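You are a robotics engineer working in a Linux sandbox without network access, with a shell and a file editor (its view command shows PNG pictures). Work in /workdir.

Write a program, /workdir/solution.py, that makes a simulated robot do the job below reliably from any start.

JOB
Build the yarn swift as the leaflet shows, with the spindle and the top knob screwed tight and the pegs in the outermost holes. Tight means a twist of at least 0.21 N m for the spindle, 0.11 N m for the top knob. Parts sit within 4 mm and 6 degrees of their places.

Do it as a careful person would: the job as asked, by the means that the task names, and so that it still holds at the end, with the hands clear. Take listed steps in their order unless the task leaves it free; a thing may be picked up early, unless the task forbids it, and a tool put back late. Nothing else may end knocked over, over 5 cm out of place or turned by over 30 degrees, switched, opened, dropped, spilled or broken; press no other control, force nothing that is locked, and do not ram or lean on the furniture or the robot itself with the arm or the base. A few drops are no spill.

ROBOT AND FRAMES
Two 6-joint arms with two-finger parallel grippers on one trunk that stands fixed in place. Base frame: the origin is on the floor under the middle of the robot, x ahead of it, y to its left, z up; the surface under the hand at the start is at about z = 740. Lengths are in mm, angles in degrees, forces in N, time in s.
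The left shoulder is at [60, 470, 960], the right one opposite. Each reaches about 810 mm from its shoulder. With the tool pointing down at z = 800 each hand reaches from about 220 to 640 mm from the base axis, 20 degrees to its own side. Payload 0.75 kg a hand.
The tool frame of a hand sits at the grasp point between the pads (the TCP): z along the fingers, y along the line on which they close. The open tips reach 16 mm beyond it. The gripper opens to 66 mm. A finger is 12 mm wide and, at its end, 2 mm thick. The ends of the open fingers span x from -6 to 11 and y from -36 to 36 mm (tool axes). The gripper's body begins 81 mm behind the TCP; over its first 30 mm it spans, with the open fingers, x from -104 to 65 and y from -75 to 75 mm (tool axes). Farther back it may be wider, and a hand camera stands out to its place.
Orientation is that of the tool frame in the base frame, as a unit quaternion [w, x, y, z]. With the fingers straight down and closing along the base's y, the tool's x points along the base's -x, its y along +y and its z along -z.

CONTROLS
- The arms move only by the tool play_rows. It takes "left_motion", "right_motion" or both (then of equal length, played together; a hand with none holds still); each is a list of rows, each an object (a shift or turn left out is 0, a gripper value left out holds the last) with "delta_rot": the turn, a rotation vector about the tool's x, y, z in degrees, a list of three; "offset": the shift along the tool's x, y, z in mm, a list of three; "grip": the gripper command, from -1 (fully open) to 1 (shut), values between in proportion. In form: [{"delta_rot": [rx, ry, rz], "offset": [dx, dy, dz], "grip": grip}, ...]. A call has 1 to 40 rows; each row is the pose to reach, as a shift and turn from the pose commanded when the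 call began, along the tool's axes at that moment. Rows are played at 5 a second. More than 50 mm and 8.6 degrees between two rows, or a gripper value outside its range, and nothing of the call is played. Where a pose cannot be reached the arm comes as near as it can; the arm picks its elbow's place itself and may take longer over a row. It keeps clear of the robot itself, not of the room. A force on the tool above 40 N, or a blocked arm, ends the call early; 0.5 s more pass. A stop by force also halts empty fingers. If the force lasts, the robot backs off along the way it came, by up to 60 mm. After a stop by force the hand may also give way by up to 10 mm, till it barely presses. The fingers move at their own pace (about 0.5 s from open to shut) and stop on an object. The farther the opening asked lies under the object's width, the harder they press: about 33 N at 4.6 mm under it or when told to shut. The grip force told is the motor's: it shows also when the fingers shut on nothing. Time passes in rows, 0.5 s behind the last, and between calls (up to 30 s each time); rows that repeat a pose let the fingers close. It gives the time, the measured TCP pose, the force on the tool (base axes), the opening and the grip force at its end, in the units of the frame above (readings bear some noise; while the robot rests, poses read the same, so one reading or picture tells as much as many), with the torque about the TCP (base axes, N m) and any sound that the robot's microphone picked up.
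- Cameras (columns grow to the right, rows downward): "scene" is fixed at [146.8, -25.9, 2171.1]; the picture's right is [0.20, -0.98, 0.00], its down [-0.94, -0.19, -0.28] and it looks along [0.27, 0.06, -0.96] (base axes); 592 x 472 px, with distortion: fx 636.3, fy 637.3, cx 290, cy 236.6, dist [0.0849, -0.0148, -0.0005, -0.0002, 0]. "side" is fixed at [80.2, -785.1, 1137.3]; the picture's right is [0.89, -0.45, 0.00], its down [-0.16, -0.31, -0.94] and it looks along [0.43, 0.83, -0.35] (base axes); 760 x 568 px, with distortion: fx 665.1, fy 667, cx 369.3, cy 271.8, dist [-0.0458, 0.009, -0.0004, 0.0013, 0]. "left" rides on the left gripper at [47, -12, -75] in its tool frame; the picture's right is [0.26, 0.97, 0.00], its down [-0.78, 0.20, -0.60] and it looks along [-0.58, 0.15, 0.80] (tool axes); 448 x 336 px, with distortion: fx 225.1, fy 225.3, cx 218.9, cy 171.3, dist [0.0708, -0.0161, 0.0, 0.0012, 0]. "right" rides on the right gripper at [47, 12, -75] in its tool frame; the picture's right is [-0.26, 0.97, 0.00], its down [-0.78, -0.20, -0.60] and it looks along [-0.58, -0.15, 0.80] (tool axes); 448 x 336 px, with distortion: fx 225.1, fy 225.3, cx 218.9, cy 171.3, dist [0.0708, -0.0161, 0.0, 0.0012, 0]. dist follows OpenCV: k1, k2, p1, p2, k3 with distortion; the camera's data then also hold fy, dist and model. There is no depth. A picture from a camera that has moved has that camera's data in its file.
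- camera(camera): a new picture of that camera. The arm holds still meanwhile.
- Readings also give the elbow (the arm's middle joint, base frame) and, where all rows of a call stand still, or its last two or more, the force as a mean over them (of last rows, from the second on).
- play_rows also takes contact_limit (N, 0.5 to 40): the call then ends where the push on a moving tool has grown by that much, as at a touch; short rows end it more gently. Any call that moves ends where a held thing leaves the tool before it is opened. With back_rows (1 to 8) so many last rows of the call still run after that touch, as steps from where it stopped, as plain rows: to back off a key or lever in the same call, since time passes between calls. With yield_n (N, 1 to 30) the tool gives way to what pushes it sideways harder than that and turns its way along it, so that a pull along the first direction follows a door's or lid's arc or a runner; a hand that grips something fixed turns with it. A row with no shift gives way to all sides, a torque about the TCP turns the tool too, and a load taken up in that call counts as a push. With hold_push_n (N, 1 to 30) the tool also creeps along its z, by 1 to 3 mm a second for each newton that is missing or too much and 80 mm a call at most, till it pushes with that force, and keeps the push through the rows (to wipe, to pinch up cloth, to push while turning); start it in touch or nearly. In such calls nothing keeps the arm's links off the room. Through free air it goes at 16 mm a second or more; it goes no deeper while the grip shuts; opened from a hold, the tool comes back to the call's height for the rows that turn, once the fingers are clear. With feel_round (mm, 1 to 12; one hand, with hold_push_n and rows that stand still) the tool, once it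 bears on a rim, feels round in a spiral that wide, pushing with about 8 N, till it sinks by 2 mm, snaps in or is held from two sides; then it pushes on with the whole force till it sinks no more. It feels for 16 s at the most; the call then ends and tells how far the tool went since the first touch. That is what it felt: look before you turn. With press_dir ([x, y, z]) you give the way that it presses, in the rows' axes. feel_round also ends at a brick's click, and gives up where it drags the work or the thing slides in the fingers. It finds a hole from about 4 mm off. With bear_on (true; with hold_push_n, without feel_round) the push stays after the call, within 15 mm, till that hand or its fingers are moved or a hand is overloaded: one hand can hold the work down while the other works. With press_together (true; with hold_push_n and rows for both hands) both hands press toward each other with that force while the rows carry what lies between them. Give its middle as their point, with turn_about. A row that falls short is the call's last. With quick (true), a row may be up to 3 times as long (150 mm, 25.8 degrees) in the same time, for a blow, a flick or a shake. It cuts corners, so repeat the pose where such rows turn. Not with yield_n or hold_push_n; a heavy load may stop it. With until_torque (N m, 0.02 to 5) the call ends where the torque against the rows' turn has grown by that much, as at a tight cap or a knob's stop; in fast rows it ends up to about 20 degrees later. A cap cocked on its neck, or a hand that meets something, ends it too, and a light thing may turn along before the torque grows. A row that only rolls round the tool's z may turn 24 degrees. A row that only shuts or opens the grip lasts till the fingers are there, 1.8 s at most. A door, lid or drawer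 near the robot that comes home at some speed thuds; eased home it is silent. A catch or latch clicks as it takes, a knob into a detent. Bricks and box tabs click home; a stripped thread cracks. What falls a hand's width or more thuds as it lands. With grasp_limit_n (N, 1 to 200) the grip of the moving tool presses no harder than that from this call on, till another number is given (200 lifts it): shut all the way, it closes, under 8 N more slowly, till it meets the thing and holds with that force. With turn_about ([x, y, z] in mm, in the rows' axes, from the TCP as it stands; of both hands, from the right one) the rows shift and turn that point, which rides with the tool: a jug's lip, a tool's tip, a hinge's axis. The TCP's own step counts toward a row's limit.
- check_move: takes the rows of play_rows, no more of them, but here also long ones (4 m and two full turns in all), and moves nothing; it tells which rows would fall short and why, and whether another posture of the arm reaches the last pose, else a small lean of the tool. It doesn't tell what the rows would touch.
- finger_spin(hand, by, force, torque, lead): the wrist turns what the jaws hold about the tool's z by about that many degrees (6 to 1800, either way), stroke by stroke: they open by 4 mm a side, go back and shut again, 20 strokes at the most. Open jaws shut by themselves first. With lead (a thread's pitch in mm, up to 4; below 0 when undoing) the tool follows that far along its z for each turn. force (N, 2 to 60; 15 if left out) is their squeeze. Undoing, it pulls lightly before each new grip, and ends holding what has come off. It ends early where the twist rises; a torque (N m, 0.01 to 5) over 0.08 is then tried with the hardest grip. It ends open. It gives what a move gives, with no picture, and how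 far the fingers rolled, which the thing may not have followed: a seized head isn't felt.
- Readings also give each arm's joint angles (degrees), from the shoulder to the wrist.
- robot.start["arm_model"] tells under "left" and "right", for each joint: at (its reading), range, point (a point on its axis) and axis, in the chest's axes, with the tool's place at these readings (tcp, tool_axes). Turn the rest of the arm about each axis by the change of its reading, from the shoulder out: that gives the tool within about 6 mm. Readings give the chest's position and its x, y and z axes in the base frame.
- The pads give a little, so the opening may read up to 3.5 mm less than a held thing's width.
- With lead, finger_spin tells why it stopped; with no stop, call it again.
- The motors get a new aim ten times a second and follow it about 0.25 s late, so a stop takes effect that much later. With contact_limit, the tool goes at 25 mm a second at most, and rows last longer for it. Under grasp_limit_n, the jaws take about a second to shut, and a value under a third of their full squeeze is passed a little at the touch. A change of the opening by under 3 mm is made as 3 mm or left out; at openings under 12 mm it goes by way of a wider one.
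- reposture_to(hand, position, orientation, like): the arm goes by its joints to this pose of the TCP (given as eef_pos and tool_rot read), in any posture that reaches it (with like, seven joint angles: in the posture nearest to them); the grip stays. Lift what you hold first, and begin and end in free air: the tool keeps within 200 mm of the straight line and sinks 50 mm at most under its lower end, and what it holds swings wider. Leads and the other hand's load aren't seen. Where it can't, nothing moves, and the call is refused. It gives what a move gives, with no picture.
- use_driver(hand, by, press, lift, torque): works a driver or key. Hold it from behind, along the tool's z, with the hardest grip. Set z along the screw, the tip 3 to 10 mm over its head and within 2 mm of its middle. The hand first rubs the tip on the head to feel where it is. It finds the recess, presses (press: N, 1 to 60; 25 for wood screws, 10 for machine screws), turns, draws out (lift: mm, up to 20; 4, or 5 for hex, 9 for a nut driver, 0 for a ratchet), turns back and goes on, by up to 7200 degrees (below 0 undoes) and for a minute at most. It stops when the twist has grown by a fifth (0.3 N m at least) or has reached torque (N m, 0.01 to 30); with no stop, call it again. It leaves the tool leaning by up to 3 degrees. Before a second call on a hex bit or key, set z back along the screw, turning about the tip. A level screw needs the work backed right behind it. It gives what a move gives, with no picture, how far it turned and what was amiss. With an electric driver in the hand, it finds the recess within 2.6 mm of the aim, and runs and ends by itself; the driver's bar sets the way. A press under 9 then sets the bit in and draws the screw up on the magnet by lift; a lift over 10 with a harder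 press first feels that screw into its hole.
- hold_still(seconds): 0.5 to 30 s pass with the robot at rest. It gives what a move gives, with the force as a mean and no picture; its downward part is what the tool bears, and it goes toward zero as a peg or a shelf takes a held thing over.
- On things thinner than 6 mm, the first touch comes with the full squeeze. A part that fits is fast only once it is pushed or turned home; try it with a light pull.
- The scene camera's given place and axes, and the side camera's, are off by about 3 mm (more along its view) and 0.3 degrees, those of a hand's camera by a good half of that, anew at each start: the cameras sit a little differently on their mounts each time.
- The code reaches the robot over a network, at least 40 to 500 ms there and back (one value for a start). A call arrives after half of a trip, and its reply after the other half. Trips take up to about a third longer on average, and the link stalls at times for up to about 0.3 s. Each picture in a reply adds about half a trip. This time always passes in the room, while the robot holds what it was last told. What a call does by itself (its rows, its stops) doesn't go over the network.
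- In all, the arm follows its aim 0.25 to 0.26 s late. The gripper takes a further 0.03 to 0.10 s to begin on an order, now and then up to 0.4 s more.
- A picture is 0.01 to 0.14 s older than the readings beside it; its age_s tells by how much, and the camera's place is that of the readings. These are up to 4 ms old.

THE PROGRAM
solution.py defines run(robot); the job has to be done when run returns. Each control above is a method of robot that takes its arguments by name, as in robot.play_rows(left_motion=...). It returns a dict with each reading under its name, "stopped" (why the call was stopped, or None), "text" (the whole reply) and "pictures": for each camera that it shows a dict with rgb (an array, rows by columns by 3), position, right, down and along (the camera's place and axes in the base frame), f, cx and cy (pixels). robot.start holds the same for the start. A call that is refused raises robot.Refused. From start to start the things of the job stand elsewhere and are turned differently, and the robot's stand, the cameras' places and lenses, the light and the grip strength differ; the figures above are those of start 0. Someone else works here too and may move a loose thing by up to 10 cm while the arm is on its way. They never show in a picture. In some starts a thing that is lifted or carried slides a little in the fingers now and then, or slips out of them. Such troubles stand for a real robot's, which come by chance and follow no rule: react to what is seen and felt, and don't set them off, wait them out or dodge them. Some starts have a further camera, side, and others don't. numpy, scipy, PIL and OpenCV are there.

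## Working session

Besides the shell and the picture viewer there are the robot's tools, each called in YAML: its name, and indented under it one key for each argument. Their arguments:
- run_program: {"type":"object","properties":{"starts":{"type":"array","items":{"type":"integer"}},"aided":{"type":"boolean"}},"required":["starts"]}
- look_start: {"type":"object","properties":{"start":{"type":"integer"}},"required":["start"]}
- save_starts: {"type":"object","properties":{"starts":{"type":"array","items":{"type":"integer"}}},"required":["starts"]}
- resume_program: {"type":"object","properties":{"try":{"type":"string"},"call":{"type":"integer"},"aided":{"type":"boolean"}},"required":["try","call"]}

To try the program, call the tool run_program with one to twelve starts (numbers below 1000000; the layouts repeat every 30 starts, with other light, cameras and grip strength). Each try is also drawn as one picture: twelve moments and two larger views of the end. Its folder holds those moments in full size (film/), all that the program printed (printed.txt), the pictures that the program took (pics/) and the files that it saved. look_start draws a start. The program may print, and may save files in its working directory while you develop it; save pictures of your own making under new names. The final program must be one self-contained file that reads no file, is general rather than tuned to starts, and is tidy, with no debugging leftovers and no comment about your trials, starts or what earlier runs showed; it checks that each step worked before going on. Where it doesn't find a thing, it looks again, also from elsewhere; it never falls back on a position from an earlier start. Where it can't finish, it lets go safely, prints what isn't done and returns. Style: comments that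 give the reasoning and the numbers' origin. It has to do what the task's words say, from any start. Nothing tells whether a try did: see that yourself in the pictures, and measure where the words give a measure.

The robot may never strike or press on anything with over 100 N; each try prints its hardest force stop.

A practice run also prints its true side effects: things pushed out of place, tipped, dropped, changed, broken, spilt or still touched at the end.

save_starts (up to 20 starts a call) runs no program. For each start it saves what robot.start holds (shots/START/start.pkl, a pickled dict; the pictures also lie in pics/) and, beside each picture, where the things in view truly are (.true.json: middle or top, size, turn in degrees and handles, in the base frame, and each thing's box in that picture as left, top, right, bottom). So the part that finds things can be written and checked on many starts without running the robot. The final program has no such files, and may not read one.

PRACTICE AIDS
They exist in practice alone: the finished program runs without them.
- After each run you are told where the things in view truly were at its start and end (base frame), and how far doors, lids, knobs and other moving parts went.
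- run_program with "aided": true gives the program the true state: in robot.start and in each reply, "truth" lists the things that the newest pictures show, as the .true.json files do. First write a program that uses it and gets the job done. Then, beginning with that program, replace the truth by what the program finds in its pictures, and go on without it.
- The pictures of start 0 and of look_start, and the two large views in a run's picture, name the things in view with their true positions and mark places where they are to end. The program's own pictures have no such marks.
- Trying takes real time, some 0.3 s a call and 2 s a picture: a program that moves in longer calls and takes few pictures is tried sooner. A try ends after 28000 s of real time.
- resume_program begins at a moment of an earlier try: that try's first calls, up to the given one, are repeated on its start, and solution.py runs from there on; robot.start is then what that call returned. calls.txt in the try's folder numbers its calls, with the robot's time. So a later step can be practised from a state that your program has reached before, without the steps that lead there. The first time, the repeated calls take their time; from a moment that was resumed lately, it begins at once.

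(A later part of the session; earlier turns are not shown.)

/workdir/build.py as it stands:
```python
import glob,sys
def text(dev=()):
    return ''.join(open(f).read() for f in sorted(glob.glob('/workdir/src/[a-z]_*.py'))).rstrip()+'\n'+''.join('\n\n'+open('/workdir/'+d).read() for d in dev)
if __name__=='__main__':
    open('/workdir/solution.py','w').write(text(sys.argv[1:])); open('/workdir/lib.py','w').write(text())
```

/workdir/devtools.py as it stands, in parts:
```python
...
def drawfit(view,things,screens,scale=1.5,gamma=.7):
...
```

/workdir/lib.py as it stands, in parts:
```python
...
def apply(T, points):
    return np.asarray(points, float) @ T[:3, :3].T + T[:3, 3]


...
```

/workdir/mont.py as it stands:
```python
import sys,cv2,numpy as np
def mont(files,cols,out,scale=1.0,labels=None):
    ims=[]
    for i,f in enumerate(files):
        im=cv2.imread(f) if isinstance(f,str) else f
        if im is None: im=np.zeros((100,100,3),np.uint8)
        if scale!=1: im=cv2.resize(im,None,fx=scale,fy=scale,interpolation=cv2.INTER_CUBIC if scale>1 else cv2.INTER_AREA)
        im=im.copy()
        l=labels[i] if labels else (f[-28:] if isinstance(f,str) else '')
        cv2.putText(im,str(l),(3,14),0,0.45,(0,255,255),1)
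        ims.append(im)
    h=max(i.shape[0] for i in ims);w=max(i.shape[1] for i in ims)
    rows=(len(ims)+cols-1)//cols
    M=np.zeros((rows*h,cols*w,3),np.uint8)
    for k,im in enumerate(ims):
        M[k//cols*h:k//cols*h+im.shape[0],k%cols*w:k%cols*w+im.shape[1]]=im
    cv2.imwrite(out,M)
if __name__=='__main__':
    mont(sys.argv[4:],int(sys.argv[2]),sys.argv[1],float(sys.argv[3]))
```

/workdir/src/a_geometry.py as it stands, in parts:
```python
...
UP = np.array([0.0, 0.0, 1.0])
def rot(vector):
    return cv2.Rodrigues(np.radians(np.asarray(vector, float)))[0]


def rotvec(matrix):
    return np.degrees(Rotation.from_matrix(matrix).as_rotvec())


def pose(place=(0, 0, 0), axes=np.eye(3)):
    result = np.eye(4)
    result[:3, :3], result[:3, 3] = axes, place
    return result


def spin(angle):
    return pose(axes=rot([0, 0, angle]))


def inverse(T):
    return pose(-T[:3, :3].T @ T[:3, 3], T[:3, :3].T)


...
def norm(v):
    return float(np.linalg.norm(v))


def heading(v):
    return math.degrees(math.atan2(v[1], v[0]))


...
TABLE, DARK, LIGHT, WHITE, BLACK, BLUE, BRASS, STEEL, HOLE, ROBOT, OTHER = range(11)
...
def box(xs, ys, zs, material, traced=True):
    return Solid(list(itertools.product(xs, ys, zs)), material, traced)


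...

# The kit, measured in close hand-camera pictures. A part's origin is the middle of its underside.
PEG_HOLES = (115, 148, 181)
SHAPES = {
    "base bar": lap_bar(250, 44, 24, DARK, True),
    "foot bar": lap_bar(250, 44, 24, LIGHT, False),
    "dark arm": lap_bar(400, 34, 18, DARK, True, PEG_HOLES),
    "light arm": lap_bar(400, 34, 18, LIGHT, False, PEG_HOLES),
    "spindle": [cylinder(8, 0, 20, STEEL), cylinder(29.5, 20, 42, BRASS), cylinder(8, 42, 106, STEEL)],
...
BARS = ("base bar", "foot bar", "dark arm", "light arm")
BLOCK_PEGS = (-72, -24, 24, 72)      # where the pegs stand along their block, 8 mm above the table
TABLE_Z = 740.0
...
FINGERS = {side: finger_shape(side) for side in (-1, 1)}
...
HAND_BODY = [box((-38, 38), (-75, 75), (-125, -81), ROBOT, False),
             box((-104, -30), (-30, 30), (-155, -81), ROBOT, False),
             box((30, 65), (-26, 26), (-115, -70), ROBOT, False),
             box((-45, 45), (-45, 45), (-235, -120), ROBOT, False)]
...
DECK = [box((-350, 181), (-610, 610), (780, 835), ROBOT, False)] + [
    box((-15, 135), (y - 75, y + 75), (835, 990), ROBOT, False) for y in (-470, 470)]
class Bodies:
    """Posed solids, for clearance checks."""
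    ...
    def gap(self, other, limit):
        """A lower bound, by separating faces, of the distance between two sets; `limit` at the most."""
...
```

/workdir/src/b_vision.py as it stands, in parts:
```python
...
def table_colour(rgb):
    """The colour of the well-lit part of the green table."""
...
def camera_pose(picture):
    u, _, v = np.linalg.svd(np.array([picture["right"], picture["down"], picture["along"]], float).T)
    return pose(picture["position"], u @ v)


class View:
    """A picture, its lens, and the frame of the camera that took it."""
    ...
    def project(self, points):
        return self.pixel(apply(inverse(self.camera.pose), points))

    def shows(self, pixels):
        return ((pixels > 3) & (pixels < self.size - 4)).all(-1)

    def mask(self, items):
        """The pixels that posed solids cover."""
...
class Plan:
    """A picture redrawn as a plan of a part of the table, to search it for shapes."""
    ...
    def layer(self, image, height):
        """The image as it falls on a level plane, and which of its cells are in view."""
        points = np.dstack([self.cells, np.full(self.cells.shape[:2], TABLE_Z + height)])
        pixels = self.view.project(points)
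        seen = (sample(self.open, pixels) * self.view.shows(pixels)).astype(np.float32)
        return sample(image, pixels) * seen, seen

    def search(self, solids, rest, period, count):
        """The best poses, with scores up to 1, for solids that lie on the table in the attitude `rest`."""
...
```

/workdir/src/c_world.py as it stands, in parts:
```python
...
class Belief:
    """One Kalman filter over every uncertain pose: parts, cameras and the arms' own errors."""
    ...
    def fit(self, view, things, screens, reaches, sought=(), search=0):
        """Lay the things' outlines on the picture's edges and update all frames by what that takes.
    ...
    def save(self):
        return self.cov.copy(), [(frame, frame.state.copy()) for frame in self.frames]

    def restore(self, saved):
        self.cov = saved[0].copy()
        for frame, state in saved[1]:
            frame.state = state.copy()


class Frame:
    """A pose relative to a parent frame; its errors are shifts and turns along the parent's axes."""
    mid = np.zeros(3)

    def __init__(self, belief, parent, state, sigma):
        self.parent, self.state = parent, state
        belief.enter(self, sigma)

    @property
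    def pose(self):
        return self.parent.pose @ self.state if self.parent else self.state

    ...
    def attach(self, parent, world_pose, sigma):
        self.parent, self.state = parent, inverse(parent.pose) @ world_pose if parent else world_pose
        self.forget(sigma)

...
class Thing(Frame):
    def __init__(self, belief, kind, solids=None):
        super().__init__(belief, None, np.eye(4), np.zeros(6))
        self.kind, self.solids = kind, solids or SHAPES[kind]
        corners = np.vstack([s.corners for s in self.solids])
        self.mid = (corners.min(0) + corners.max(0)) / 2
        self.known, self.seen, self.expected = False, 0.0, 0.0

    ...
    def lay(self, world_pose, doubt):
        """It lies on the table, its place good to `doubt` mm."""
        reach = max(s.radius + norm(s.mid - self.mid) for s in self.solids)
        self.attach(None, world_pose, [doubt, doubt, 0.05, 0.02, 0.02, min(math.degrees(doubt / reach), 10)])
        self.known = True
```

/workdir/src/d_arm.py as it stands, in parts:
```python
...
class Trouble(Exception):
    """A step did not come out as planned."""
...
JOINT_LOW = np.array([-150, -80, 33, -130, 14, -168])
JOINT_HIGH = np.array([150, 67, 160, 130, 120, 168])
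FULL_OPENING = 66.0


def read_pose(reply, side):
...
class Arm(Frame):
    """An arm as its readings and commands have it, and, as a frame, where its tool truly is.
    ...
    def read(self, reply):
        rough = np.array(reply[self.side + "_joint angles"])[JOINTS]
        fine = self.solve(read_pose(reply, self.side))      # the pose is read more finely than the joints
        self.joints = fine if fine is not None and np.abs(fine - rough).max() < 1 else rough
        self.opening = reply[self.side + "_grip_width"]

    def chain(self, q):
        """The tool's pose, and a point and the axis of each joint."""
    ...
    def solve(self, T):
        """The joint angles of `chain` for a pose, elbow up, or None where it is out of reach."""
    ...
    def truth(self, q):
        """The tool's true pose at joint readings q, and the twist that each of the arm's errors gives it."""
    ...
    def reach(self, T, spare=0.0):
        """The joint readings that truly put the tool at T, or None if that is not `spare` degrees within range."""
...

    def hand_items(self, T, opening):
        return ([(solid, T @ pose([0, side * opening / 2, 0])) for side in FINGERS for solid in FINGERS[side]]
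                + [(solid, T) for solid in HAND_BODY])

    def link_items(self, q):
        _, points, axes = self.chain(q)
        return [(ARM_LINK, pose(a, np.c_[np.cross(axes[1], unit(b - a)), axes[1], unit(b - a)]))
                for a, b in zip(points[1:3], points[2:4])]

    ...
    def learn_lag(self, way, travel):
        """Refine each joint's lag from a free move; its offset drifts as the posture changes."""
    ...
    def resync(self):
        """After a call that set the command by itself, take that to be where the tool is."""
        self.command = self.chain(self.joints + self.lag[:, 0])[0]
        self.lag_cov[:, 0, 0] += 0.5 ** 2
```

View /workdir/v/a.png

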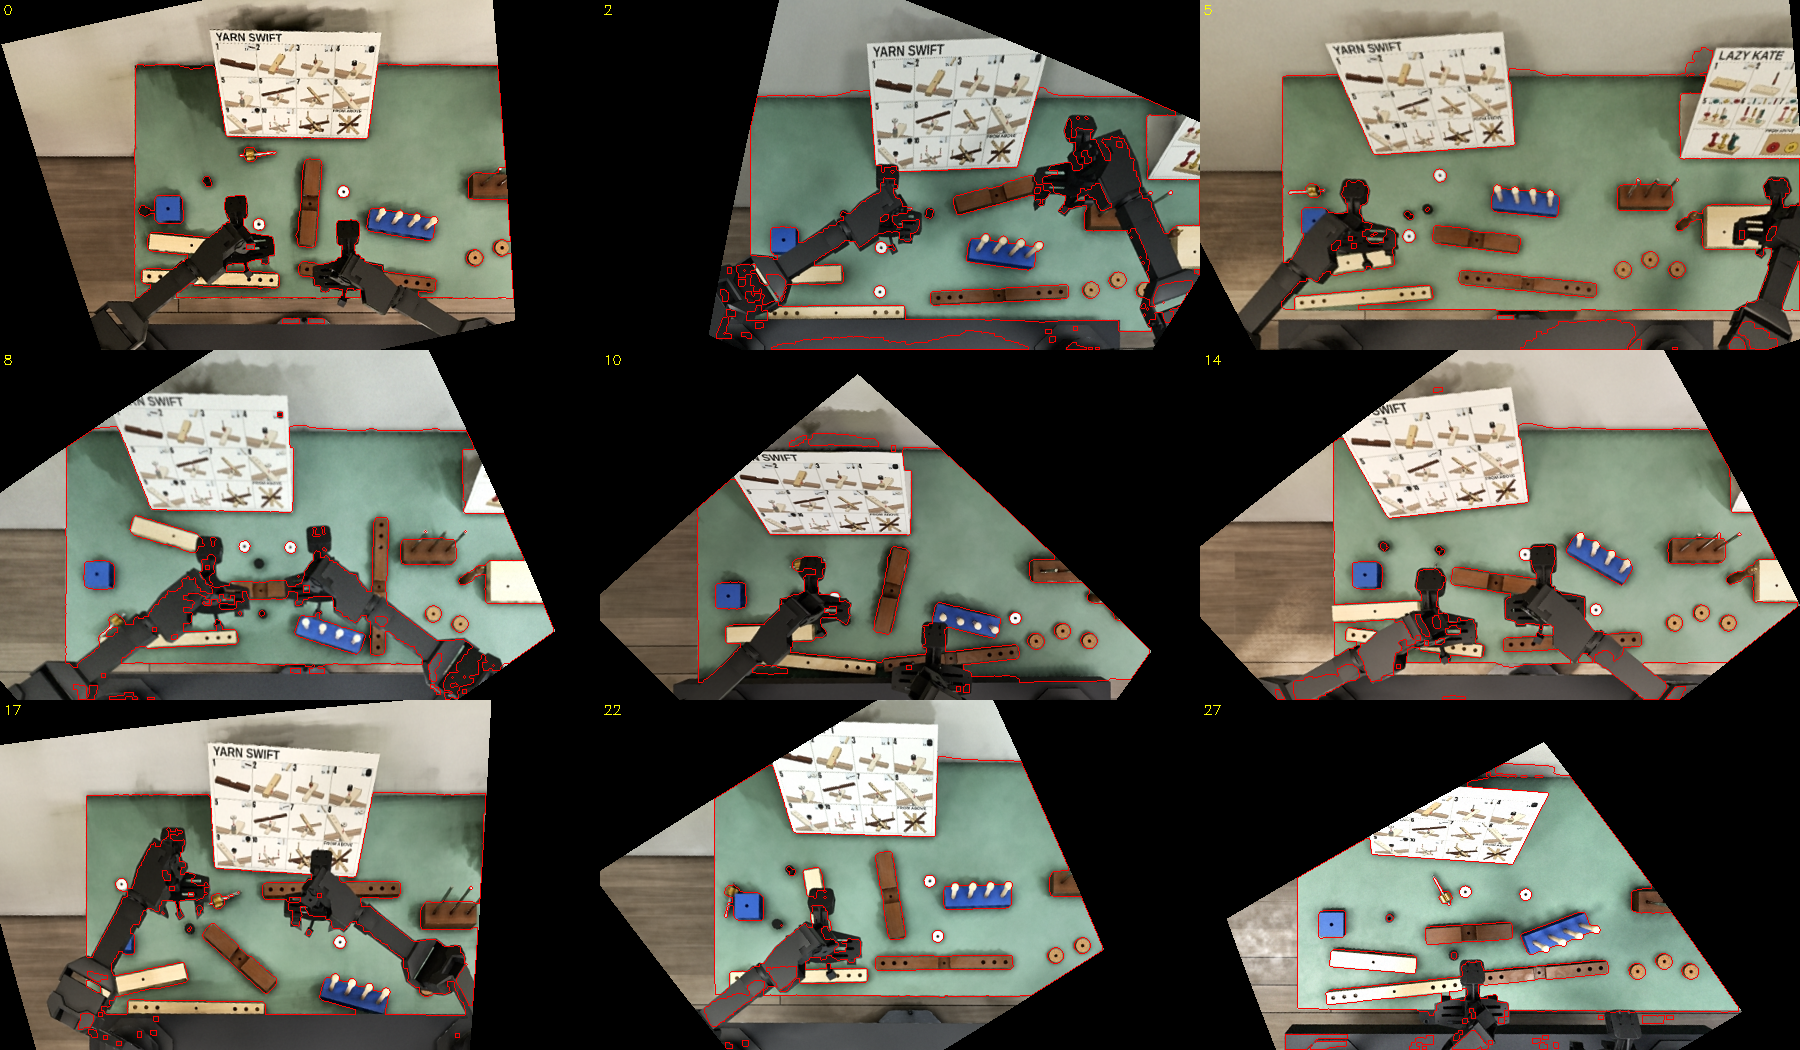

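```bash
cd /workdir && python3 - <<'EOF'
import json,glob
for i in range(30):
    for t in json.load(open(glob.glob(f'shots/{i}/pics/*scene.true.json')[0]))['things']:
        if t['name']=='spindle': print(i,t['centre'][2],t['tilt'],end=' | ')
EOF
cat > src/e_cell.py <<'EOF'
# ---------------------------------------------------------------- looking and moving

ROW_MM, ROW_DEGREES = 44, 8.0          # a little under the limits between two rows
STILL = np.eye(4)
DECK_ITEMS = [(solid, STILL) for solid in DECK]
DOWN = rot([0, 180, 0])                # fingers down, camera toward the robot


def tool_pose(place, yaw, lean=0.0):
    """The tool with its camera toward `yaw` + 180, its fingers leaning toward `yaw`."""
    return pose(place, rot(UP * yaw) @ rot([0, 180 - lean, 0]))


def apart(A, B):
    return norm(A[:3, 3] - B[:3, 3]), norm(rotvec(A[:3, :3].T @ B[:3, :3]))


def between(A, B, share):
    return pose(A[:3, 3] + share * (B[:3, 3] - A[:3, 3]), A[:3, :3] @ rot(share * rotvec(A[:3, :3].T @ B[:3, :3])))


def grip_for(opening):
    return float(np.clip(1 - 2 * opening / FULL_OPENING, -1, 1))


class Cell:
    """The robot, its cameras and the things on the table."""

    def __init__(self, robot):
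        self.robot, self.belief = robot, Belief()
        self.arms = [Arm(self.belief, robot.start, side) for side in ("left", "right")]
        self.left, self.right = self.arms
        self.cameras = {name: Frame(self.belief, None, camera_pose(picture), [3.5] * 3 + [0.3] * 3)
                        for name, picture in robot.start["pictures"].items() if name in ("scene", "side")}
        self.things, self.clutter = [], []

    def other(self, arm):
        return self.right if arm is self.left else self.left

    def call(self, control, **arguments):
        reply = getattr(self.robot, control)(**arguments)
        for arm in self.arms:
            arm.read(reply)
        return reply

    def known(self):
        return [thing for thing in self.things if thing.known]

    def view(self, name):
        picture = self.robot.camera(camera=name)["pictures"][name]
        if name in self.cameras:
            return View(picture, self.cameras[name])
        arm = self.left if name == "left" else self.right
        # The picture tells where its camera was read to be, which is fresher than the last move's readings.
        arm.joints = arm.solve(camera_pose(picture) @ inverse(arm.mount))
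        arm.tool.attach(arm, arm.pose, [0.3] * 3 + [0.1] * 3)
        return View(picture, arm.camera)

    def screens(self, view):
        """The robot, as far as it can hide something in a picture."""
        items = list(DECK_ITEMS)
        for arm in self.arms:
            items += arm.finger_items(arm.tool.pose, arm.opening) if view.camera is arm.camera else arm.items()
        return items

    def play(self, arm, commands, grip=None, **options):
        """Play commanded poses as rows; returns the last reply."""
        while commands:
            steps = [inverse(arm.command) @ T for T in commands[:40]]
            # A rotation vector is safe from wrapping round only under half a turn.
            steps = list(itertools.takewhile(lambda D: norm(rotvec(D[:3, :3])) < 170, steps))
            rows = [{"offset": D[:3, 3].tolist(), "delta_rot": rotvec(D[:3, :3]).tolist()} for D in steps]
            if grip is not None:
                rows[0]["grip"] = grip
            reply = self.call("play_rows", **{arm.side + "_motion": rows}, **options)
            if reply["stopped"] or "hold_push_n" in options:
                arm.resync()
                break
            arm.command, commands = commands[len(rows) - 1], commands[len(rows):]
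        return reply

    def follow(self, arm, path, grip=None, **options):
        """Move along joint readings, one to a row."""
        commands, way = arm.commands(path)
        rows, travel = [], np.abs(path[-1] - arm.joints)
        for last, T in zip([arm.command] + commands, commands):
            mm, degrees = apart(last, T)
            count = int(max(mm / 48, degrees / 8.4)) + 1
            rows += [between(last, T, (i + 1) / count) for i in range(count)]
        reply = self.play(arm, rows, grip, **options)
        if not reply["stopped"] and "hold_push_n" not in options:
            arm.learn_lag(way, travel)
        return reply

    def obstacles(self, arm, ignore=()):
        things = [thing for thing in self.known() if thing is not arm.held and thing not in ignore]
        return Bodies(DECK_ITEMS + self.clutter + self.other(arm).items() + [i for t in things for i in t.items()])

    def room(self, arm, q, opening, load, obstacles, limit):
        """The clearance of the hand, forearm and load (solids posed in the tool's frame) at joint readings q."""
        T = arm.chain(q + arm.state[:6])[0]
        moving = Bodies(arm.hand_items(T, opening) + arm.link_items(q)[1:] + [(s, T @ at) for s, at in load])
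        return moving.gap(obstacles, min(limit, moving.low[:, 2].min() - TABLE_Z))

    def route(self, arm, goal, opening):
        """Joint readings, one to a row, to `goal`: straight in the joints, else by way of raised poses."""
        obstacles, load, margin = self.obstacles(arm), arm.load(), 30
        ends = [max(1.0, self.room(arm, q, opening, load, obstacles, margin)) for q in (arm.joints, goal)]
        best = (-np.inf, None)
        for height in (0, 60, 130, 200, 270):
            corners = [arm.joints] + [arm.lifted(q, TABLE_Z + 100 + height) for q in (arm.joints, goal) if height] + [goal]
            path = arm.rows(corners, 0.6 if load else 1.0)
            places = np.array([arm.chain(q)[0][:3, 3] for q in [arm.joints] + path])
            # Near its ends a path may come as close to things as the ends themselves do.
            need = np.min([0.7 * end + 0.15 * np.linalg.norm(places[1:] - place, axis=1)
                           for end, place in zip(ends, places[[0, -1]])], 0).clip(0, margin)
            worst = min(self.room(arm, q, opening, load, obstacles, margin) / n for q, n in zip(path, need))
            if worst >= 1:
                return path
            best = max(best, (worst, path), key=lambda option: option[0])
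        if best[0] < 0.4:
            raise Trouble("no clear way for the %s hand" % arm.side)
        return best[1]

    def travel(self, arm, T, opening=None):
        goal = arm.reach(T)
        if goal is None:
            raise Trouble("a pose is out of the %s hand's reach" % arm.side)
        path = self.route(arm, goal, max(arm.opening, opening or 0))
        arm.parked = False
        self.expect_free(self.follow(arm, path, grip_for(opening) if opening else None))

    def expect_free(self, reply):
        if reply["stopped"]:
            raise Trouble("a move was stopped: %s" % reply["stopped"])

    def line(self, arm, T, step):
        """Joint readings that take the tool straight to T, `step` mm to a row."""
        start = arm.pose
        mm, degrees = apart(start, T)
        count = int(max(mm / step, degrees / 5)) + 1
        path = [arm.reach(between(start, T, (i + 1) / count), -3) for i in range(count)]
        if any(q is None for q in path):
            raise Trouble("a line leaves the %s hand's reach" % arm.side)
        return path

    def glide(self, arm, T, step=15, within=None):
        """Move straight to T and, if asked, correct what friction has left till it is `within` so many mm."""
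        for _ in range(4):
            self.expect_free(self.follow(arm, self.line(arm, T, step)))
            mm, degrees = apart(arm.pose, T)
            if within is None or max(mm, degrees) < within:
                break

    def park(self, arm):
        """Draw the arm in beside its shoulder, out of the cameras' and the other arm's way."""
        if not arm.parked:
            outward = np.sign(arm.shoulder[1])
            self.travel(arm, tool_pose(arm.shoulder + [210, outward * 170, 110], outward * 39))
            arm.parked = True


EOF
python3 - <<'EOF'
p='/workdir/src/d_arm.py'; s=open(p).read()
s=s.replace('''    def hand_items(self, T, opening):
        return ([(solid, T @ pose([0, side * opening / 2, 0])) for side in FINGERS for solid in FINGERS[side]]
                + [(solid, T) for solid in HAND_BODY])
''','''    def lifted(self, q, height):
        """Joint readings like q with the tool as near to `height` as reach allows, and never lower."""
        T = self.chain(q)[0]
        wrist = T[:3, 3] - self.lengths[2] * T[:3, 2] - self.shoulder
        goal = wrist + UP * max(0, height - T[2, 3])
        longest = max(norm(wrist), sum(self.lengths[:2]) - 25)
        goal[:2] *= min(1, math.sqrt(longest ** 2 - goal[2] ** 2) / norm(goal[:2]))
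        return np.clip(self.solve(pose(goal - wrist) @ T), JOINT_LOW, JOINT_HIGH)

    def rows(self, corners, pace):
        """Joint readings from corner to corner at a share of the rows' limits, easing in and out."""
        path = []
        for a, b in zip(corners, corners[1:]):
            poses = [self.chain(a + (b - a) * share)[0] for share in np.linspace(0, 1, 9)]
            mm, degrees = 8 * np.max([apart(A, B) for A, B in zip(poses, poses[1:])], 0)
            count = math.ceil(max(mm / ROW_MM, degrees / ROW_DEGREES) / pace)
            if count:
                speed = np.minimum(np.minimum(np.arange(count + 2), np.arange(count + 2)[::-1]) + 1, 3)
                path += [a + (b - a) * share for share in np.cumsum(speed) / speed.sum()]
        return path or [corners[-1]]

    def load(self):
        return self.held.items(self.held.state) if self.held else []

    def finger_items(self, T, opening):
        return [(solid, T @ pose([0, side * opening / 2, 0])) for side in FINGERS for solid in FINGERS[side]]

    def hand_items(self, T, opening):
        return self.finger_items(T, opening) + [(solid, T) for solid in HAND_BODY]
''')
s=s.replace('''FULL_OPENING = 66.0
''','''FULL_OPENING = 66.0
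ROW_MM, ROW_DEGREES = 42, 7.6          # a little under the limits between two rows
''')
open(p,'w').write(s)
p='/workdir/src/e_cell.py'; s=open(p).read()
a=s.index('ROW_MM'); b=s.index('STILL =')
s=s[:a]+s[b:]
s=s.replace('DOWN = rot([0, 180, 0])                # fingers down, camera toward the robot\n','')
a=s.index('def apart'); b=s.index('def grip_for'); blk=s[a:b]; s=s[:a]+s[b:]
open(p,'w').write(s)
p='/workdir/src/a_geometry.py'; s=open(p).read()
s=s.replace('def heading(v)',blk+'def heading(v)')
s=s.replace('''             box((-104, -30), (-30, 30), (-155, -81), ROBOT, False),''','''             box((-104, -30), (-30, 30), (-160, -90), ROBOT, False),''')
open(p,'w').write(s)
EOF
cat > src/f_survey.py <<'EOF'
# ---------------------------------------------------------------- finding the parts

def resting(kind, turn):
    """A shape turned by a rotation vector and set down with its middle over the origin."""
    corners = np.vstack([solid.corners for solid in SHAPES[kind]]) @ rot(turn).T
    return pose(-(corners.min(0) + corners.max(0) * [1, 1, 0]) / [2, 2, 1], rot(turn))


# How each kind may lie, and after how many degrees of yaw it looks the same again.
ATTITUDES = {kind: [(STILL, 180)] for kind in BARS + ("peg block", "leaflet")}
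ATTITUDES.update({"spindle block": [(STILL, 90)], "washer": [(STILL, 1)], "spacer": [(STILL, 1)], "knob": [(STILL, 1)],
                  "spindle": [(resting("spindle", [0, 90, 0]), 360)]})
# What to look for from above where that is not the whole shape: the leaflet's lower margin, the knob's head.
TEMPLATES = {"leaflet": [box((-210, 210), (-2, 22), (0, 4), WHITE)], "knob": SHAPES["knob"][1:]}


class Table(Cell):
    """The cell with its parts, and the ways to find them."""

    def __init__(self, robot):
        super().__init__(robot)
        # Large things come first: what is found hides its place from the later searches.
        kinds = ("leaflet", "peg block", "spindle block", "light arm", "dark arm", "foot bar", "base bar",
                 "spindle", "washer", "washer", "spacer", "knob", "peg", "peg", "peg", "peg")
        self.things = [Thing(self.belief, kind) for kind in kinds]
        self.part = {thing.kind: thing for thing in self.things}
        self.washers, self.pegs = ([t for t in self.things if t.kind == kind] for kind in ("washer", "peg"))
        self.low = self.high = None

    def family(self, thing):
        """A thing and all that is set on it."""
        return [thing] + [kin for t in self.known() if t.parent is thing for kin in self.family(t)]

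    def measure_table(self, view):
        """The extent of the green top, as far as the picture shows it."""
        plan = Plan(view, (100, -1000), (1200, 1000), self.screens(view), 5)
        green = cv2.morphologyEx((plan.layer(view.chance[TABLE], 0)[0] > 0.5).astype(np.uint8),
                                 cv2.MORPH_OPEN, np.ones((5, 5)))
        _, labels, stats, _ = cv2.connectedComponentsWithStats(green)
        areas = stats[:, cv2.CC_STAT_AREA] * (np.arange(len(stats)) > 0)
        cells = plan.cells[(areas > 0.1 * areas.max())[labels]]
        self.low, self.high = np.percentile(cells, [0.2, 99.8], axis=0)

    def put(self, thing, T, doubt):
        if thing.kind == "leaflet" and T[0, 1] < 0:
            T = T @ spin(180)          # it faces the robot
        thing.lay(T, doubt)
        if thing.kind == "peg block" and not any(peg.known for peg in self.pegs):
            for peg, x in zip(self.pegs, BLOCK_PEGS):
                peg.attach(thing, T @ pose([x, 0, 8]), [0.4, 0.4, 0.1, 0.5, 0.5, 0])
                peg.known = True

    def find(self, view, thing, low=None, high=None):
        """Search a picture for a thing, by its colour and then its edges, wherever no known thing is."""
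        low = self.low - 25 if low is None else np.maximum(low, self.low - 25)
        high = self.high + 25 if high is None else np.minimum(high, self.high + 25)
        if thing.kind == "leaflet":
            high = high - [100, 0]     # short of the wall, which is white too
        own = self.family(thing)
        screens = self.screens(view) + [i for t in self.known() if t not in own for i in t.items()]
        plan = Plan(view, low, high, screens, 4.0 if thing.reach > 90 else 2.0)
        best, saved, was_known = (0.0, None), self.belief.save(), thing.known
        for rest, period in ATTITUDES[thing.kind]:
            for score, T in plan.search(TEMPLATES.get(thing.kind, thing.solids), rest, period, 3):
                if score > max(0.15, best[0]):
                    self.put(thing, T, 10)
                    self.belief.fit(view, self.family(thing), screens, (6, 4, 3, 3))
                    best = max(best, (score * thing.support, T), key=lambda option: option[0])
                    self.note = getattr(self, "note", []) + [(score, thing.support, thing.pose)]
                    self.belief.restore(saved)
        thing.known = was_known
        if best[0] < 0.12:
            return False
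        self.put(thing, best[1], 10)
        self.belief.fit(view, self.family(thing), screens, (6, 4, 3, 3))
        return True


EOF
python3 - <<'EOF'
p='/workdir/src/c_world.py'; s=open(p).read()
s=s.replace('''        self.known, self.seen''','''        self.reach = np.linalg.norm(corners - self.mid, axis=1).max()
        self.known, self.seen''')
s=s.replace('''        reach = max(s.radius + norm(s.mid - self.mid) for s in self.solids)
''','').replace('doubt / reach)','doubt / self.reach)')
s=s.replace('''        return self.cov.copy(), [(frame, frame.state.copy()) for frame in self.frames]''','''        return self.cov.copy(), [(frame, frame.parent, frame.state.copy(), frame.known) for frame in self.frames]''')
s=s.replace('''        for frame, state in saved[1]:
            frame.state = state.copy()''','''        for frame, parent, state, known in saved[1]:
            frame.parent, frame.state, frame.known = parent, state.copy(), known''')
s=s.replace('''    mid = np.zeros(3)
''','''    mid, known = np.zeros(3), False
''').replace('self.known, self.seen, self.expected = False, 0.0, 0.0','self.seen = self.expected = 0.0')
open(p,'w').write(s)
p='/workdir/src/f_survey.py'; s=open(p).read()
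s=s.replace("best, saved, was_known = (0.0, None), self.belief.save(), thing.known","best, saved = (0.0, None), self.belief.save()").replace("        thing.known = was_known\n","")
open(p,'w').write(s)
EOF
cat > t8.py <<'EOF'
from devtools import *
import time,sys
class R: pass
ims=[]
for i in map(int,sys.argv[1:]):
    r=R(); r.start=start(i); t0=time.time(); c=Table(r)
    v=View(r.start['pictures']['scene'],c.cameras['scene']); c.measure_table(v); W=truth(i); out=[]
    for t in c.things:
        if t.kind=='peg': continue
        c.note=[]; ok=c.find(v,t)
        tr=[T for kk,T in W if kk==t.kind or {kk,t.kind}=={'knob','spacer'}]
        f=lambda P:min([norm((P[:3,3]-Q[:3,3])[:2]) for Q in tr] or [999])
        if not ok or f(t.pose)>14 or t.support<.5: out.append(t.kind+('+' if ok else '-')+''.join(' %.2f/%.2f(%d)'%(a,b,f(P)) for a,b,P in c.note))
    print(i,'%.0fs'%(time.time()-t0),' | '.join(out))
    ims.append(drawfit(v,c.known(),c.screens(v),1.1,1))
mont(ims[:6],3,'v/a.png',1,sys.argv[1:])
EOF
python3 build.py && python3 t8.py 0 5 10 14 22 27
```

```text
0 755.0 90 | 1 755.0 90 | 2 755.0 90 | 3 755.0 90 | 4 755.0 90 | 5 755.0 90 | 6 755.0 90 | 7 755.0 90 | 8 758.0 85 | 9 755.0 90 | 10 755.0 90 | 11 755.0 90 | 12 755.0 90 | 13 755.0 90 | 14 755.0 90 | 15 755.0 90 | 16 755.0 90 | 17 755.0 90 | 18 755.0 90 | 19 755.0 90 | 20 755.0 90 | 21 755.0 90 | 22 755.0 90 | 23 755.0 90 | 24 755.0 90 | 25 755.0 90 | 26 755.0 90 | 27 755.0 90 | 28 755.0 90 | 29 755.0 90 | 0 8s leaflet- 0.34/0.15(999) 0.34/0.06(999) 0.29/0.04(999) | light arm+ 0.80/0.40(176) 0.71/0.48(102) 0.71/0.42(280) | dark arm- 0.46/0.16(244) 0.42/0.04(326) 0.32/0.27(192) | washer+ 0.54/0.48(304) 0.52/0.49(255) 0.51/0.39(184)
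5 12s leaflet- 0.40/0.00(999) 0.36/0.07(999) 0.35/0.00(999) | peg block+ 0.77/0.97(999) | spindle block- | foot bar+ 0.59/0.75(340) 0.55/0.73(283) 0.55/0.73(233) | knob+ 0.38/0.32(425) 0.34/0.45(405) 0.33/0.36(472)
10 10s leaflet- 0.37/0.29(259) 0.31/0.09(348) 0.28/0.04(185) | foot bar+ 0.64/0.36(254) 0.62/0.40(269) 0.58/0.33(261) | spindle- 0.27/0.30(232) 0.24/0.33(356) 0.24/0.39(219) | washer+ 0.55/0.39(452) 0.51/0.39(288) 0.43/0.44(433) | spacer+ 0.37/0.29(224) 0.37/0.40(174) 0.33/0.17(452) | knob+ 0.36/0.34(224) 0.32/0.29(440) 0.30/0.14(453)
14 10s leaflet- 0.28/0.33(999) 0.28/0.14(999) 0.26/0.00(999) | spindle block+ 0.91/1.00(999) | light arm+ 0.54/0.26(293) 0.54/0.48(93) 0.49/0.35(192) | foot bar+ 0.45/0.01(218) 0.45/0.02(147) 0.44/0.53(32) | spindle- 0.23/0.08(445) 0.23/0.40(1002) 0.23/0.25(327) | washer+ 0.46/0.34(529) 0.38/0.47(171) 0.38/0.19(635) | spacer+ 0.67/0.84(336)
22 8s leaflet- 0.25/0.04(999) 0.23/0.30(999) 0.23/0.28(999) | peg block+ 0.78/0.98(999) | spindle block+ 0.90/1.00(999) | light arm+ 0.68/0.29(309) 0.62/0.07(274) 0.61/0.35(87) | foot bar+ 0.65/0.34(367) 0.60/0.29(399) 0.56/0.28(349) | spindle+ 0.38/0.40(4) 0.33/0.29(58) 0.27/0.30(48) | knob+ 0.42/0.34(241) 0.38/0.37(670) 0.33/0.13(412)
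27 10s leaflet- 0.30/0.03(999) 0.28/0.06(999) 0.23/0.00(999) | spindle block+ 0.94/1.00(999) | light arm+ 0.66/0.37(349) 0.60/0.43(177) 0.57/0.34(406) | dark arm+ 0.55/0.27(193) 0.45/0.15(272) 0.40/0.17(134) | foot bar+ 0.62/0.30(249) 0.60/0.37(285) 0.56/0.33(319) | base bar+ 0.54/0.59(618) 0.38/0.26(549) 0.37/0.34(612) | spindle- 0.24/0.43(8) 0.19/0.28(628) 0.19/0.26(70) | knob+ 0.33/0.27(285) 0.33/0.50(11) 0.33/0.19(261)
```

View /workdir/v/a.png

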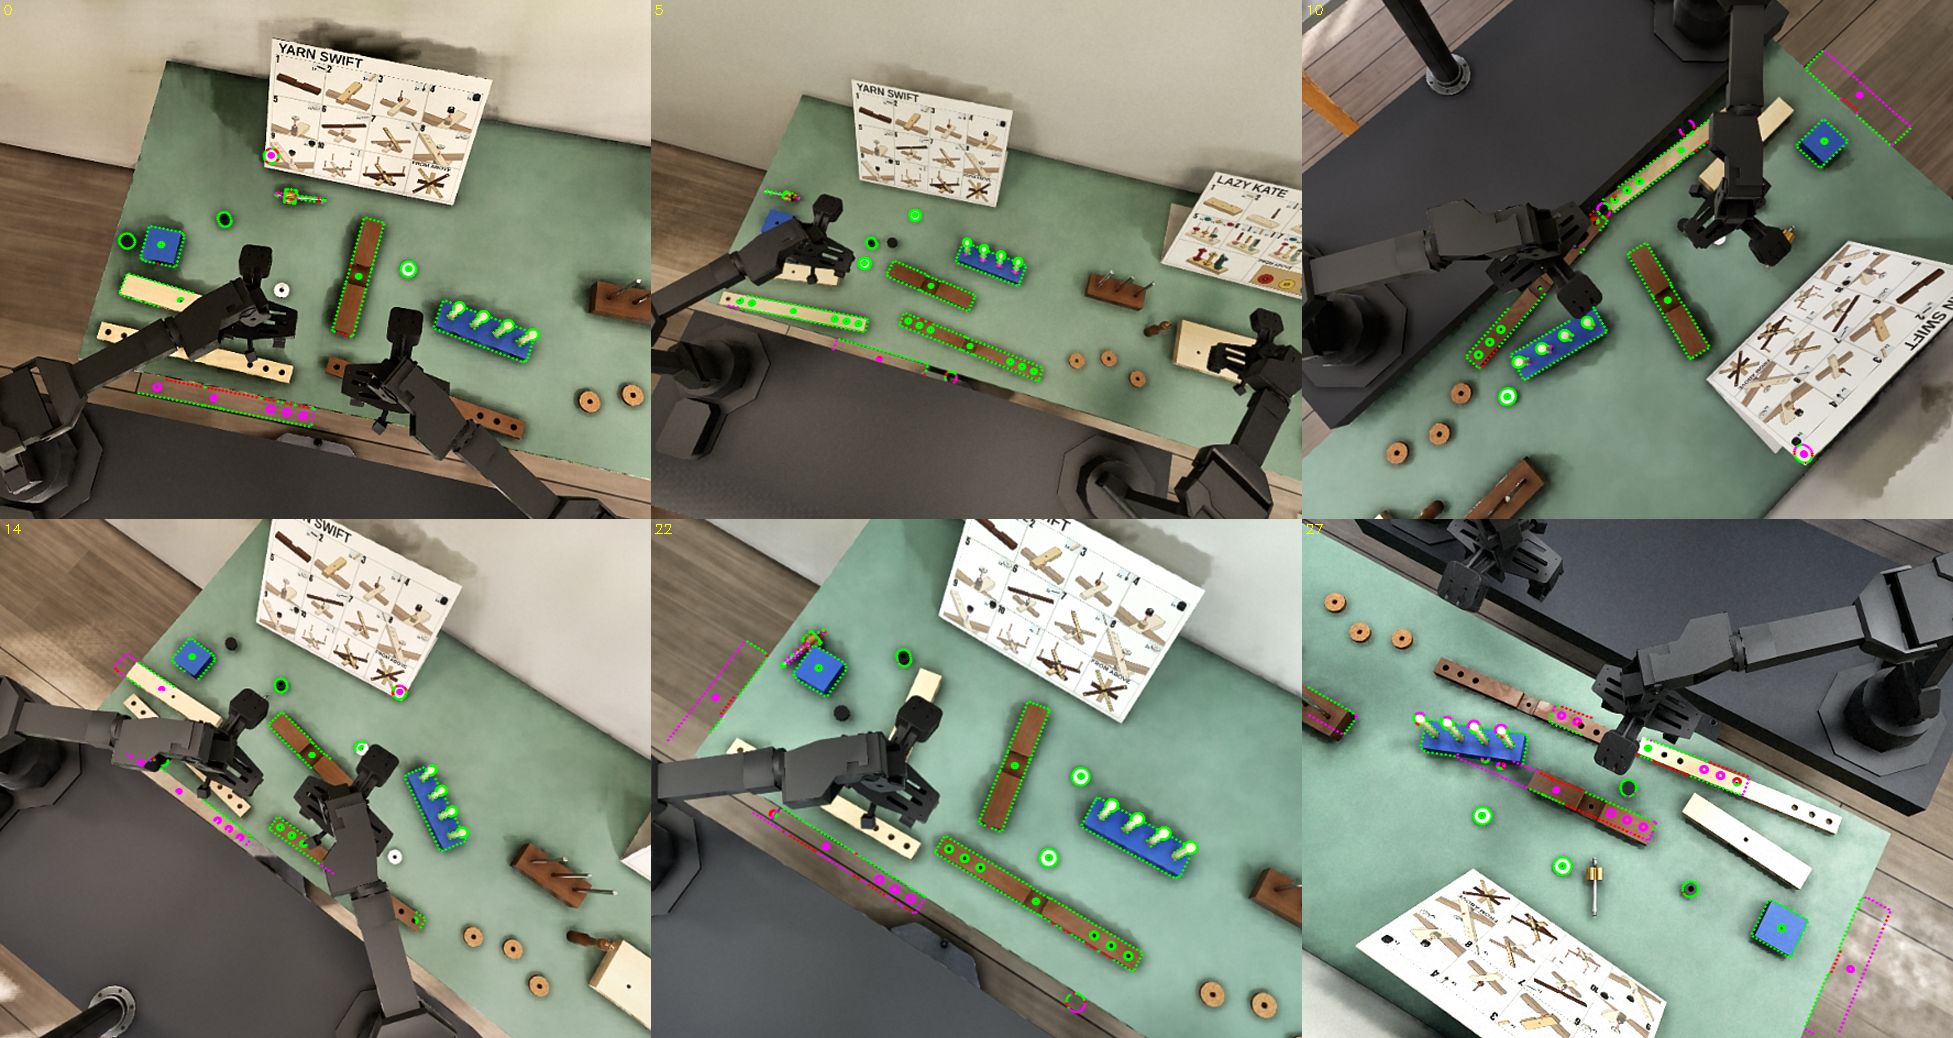

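```bash
cd /workdir && cat > t9.py <<'EOF'
from devtools import *
class R: pass
D={}
for i in range(30):
    r=R(); r.start=start(i); c=Table(r)
    v=View(r.start['pictures']['scene'],c.cameras['scene']); tc=table_colour(v.rgb); hid=cv2.dilate(v.mask(c.screens(v)),np.ones((13,13)))
    for k,T in truth(i):
        if k in('spacer','knob','washer'):
            p=v.project(apply(T,[0,0,12]));x,y=np.round(p).astype(int)
            if not v.shows(p) or hid[y,x]: continue
            px=cv2.blur(v.colour,(3,3))[y-7:y+8,x-7:x+8].reshape(-1,3); o=np.argsort(px.sum(1))
            col=px[o[15:40]].mean(0) if k!='washer' else px[o[-40:-10]].mean(0)
        elif k in BARS:
            m=v.mask([(s,T) for s in SHAPES[k]]); m=cv2.erode(m,np.ones((7,7)))&(hid==0)
            if m.sum()<100: continue
            col=np.median(v.colour[m>0],0)
        else: continue
        D.setdefault(k,[]).append((i,col,col/tc,tc))
for k in('spacer','knob','dark arm','base bar','light arm','washer'):
    L=sorted(D[k],key=lambda a:a[2][1]); print(k)
    for j in (0,len(L)//4,len(L)//2,-4,-2,-1): print('  ',L[j][0],L[j][1].round(),L[j][2],L[j][3].round())
print([ (i,T[:3,3].round(),round(heading(T[:3,0]))) for i in range(30) for k,T in truth(i) if k=='leaflet'][:4])
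EOF
python3 t9.py
```

```text
spacer
   15 [8. 9. 7.] [0.09 0.08 0.07] [ 94. 113.  96.]
   22 [15. 19. 17.] [0.11 0.1  0.1 ] [146. 181. 162.]
   13 [20. 23. 20.] [0.14 0.14 0.14] [139. 170. 145.]
   8 [24. 30. 26.] [0.17 0.17 0.16] [143. 176. 159.]
   24 [42. 40. 36.] [0.25 0.21 0.22] [166. 187. 163.]
   27 [60. 66. 64.] [0.37 0.33 0.36] [163. 198. 178.]
knob
   0 [19. 18. 11.] [0.14 0.11 0.09] [137. 155. 126.]
   7 [19. 21. 16.] [0.16 0.14 0.14] [122. 147. 121.]
   5 [27. 27. 20.] [0.21 0.18 0.16] [130. 148. 119.]
   27 [46. 49. 50.] [0.28 0.25 0.28] [163. 198. 178.]
   4 [57. 54. 49.] [0.39 0.33 0.35] [147. 165. 141.]
   24 [103. 101.  91.] [0.62 0.54 0.56] [166. 187. 163.]
dark arm
   26 [87. 55. 31.] [0.74 0.39 0.26] [117. 142. 119.]
   23 [109.  70.  44.] [0.81 0.46 0.35] [135. 153. 127.]
   8 [134.  91.  58.] [0.94 0.52 0.36] [143. 176. 159.]
   20 [119.  94.  75.] [1.13 0.67 0.57] [105. 140. 131.]
   6 [158. 111.  80.] [1.14 0.72 0.66] [138. 154. 122.]
   16 [145. 114.  93.] [1.16 0.75 0.67] [125. 152. 138.]
base bar
   12 [90. 54. 32.] [0.68 0.34 0.22] [132. 158. 143.]
   26 [100.  60.  30.] [0.85 0.42 0.25] [117. 142. 119.]
   27 [113.  88.  66.] [0.69 0.44 0.37] [163. 198. 178.]
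   20 [100.  72.  49.] [0.95 0.51 0.37] [105. 140. 131.]
   9 [136.  84.  48.] [1.01 0.55 0.39] [135. 153. 123.]
   24 [160. 106.  70.] [0.96 0.57 0.43] [166. 187. 163.]
light arm
   17 [213. 180. 124.] [1.59 1.12 0.91] [134. 160. 137.]
   27 [254. 250. 214.] [1.56 1.26 1.2 ] [163. 198. 178.]
   0 [243. 209. 151.] [1.77 1.35 1.2 ] [137. 155. 126.]
   19 [239. 217. 167.] [2.08 1.49 1.38] [115. 146. 121.]
   25 [242. 220. 170.] [1.97 1.51 1.48] [123. 146. 115.]
   6 [255. 238. 195.] [1.85 1.55 1.6 ] [138. 154. 122.]
washer
   27 [254. 254. 254.] [1.56 1.28 1.43] [163. 198. 178.]
   4 [255. 248. 244.] [1.73 1.5  1.73] [147. 165. 141.]
   21 [254. 252. 251.] [1.84 1.59 1.83] [138. 159. 137.]
   15 [197. 195. 192.] [2.09 1.72 2.  ] [ 94. 113.  96.]
   20 [241. 247. 250.] [2.29 1.77 1.91] [105. 140. 131.]
   15 [211. 208. 205.] [2.25 1.84 2.14] [ 94. 113.  96.]
[(6, array([664.,  84., 740.]), -80), (9, array([623., 143., 740.]), -93), (10, array([602., 166., 740.]), -90), (17, array([624.,  53., 740.]), -94)]
```

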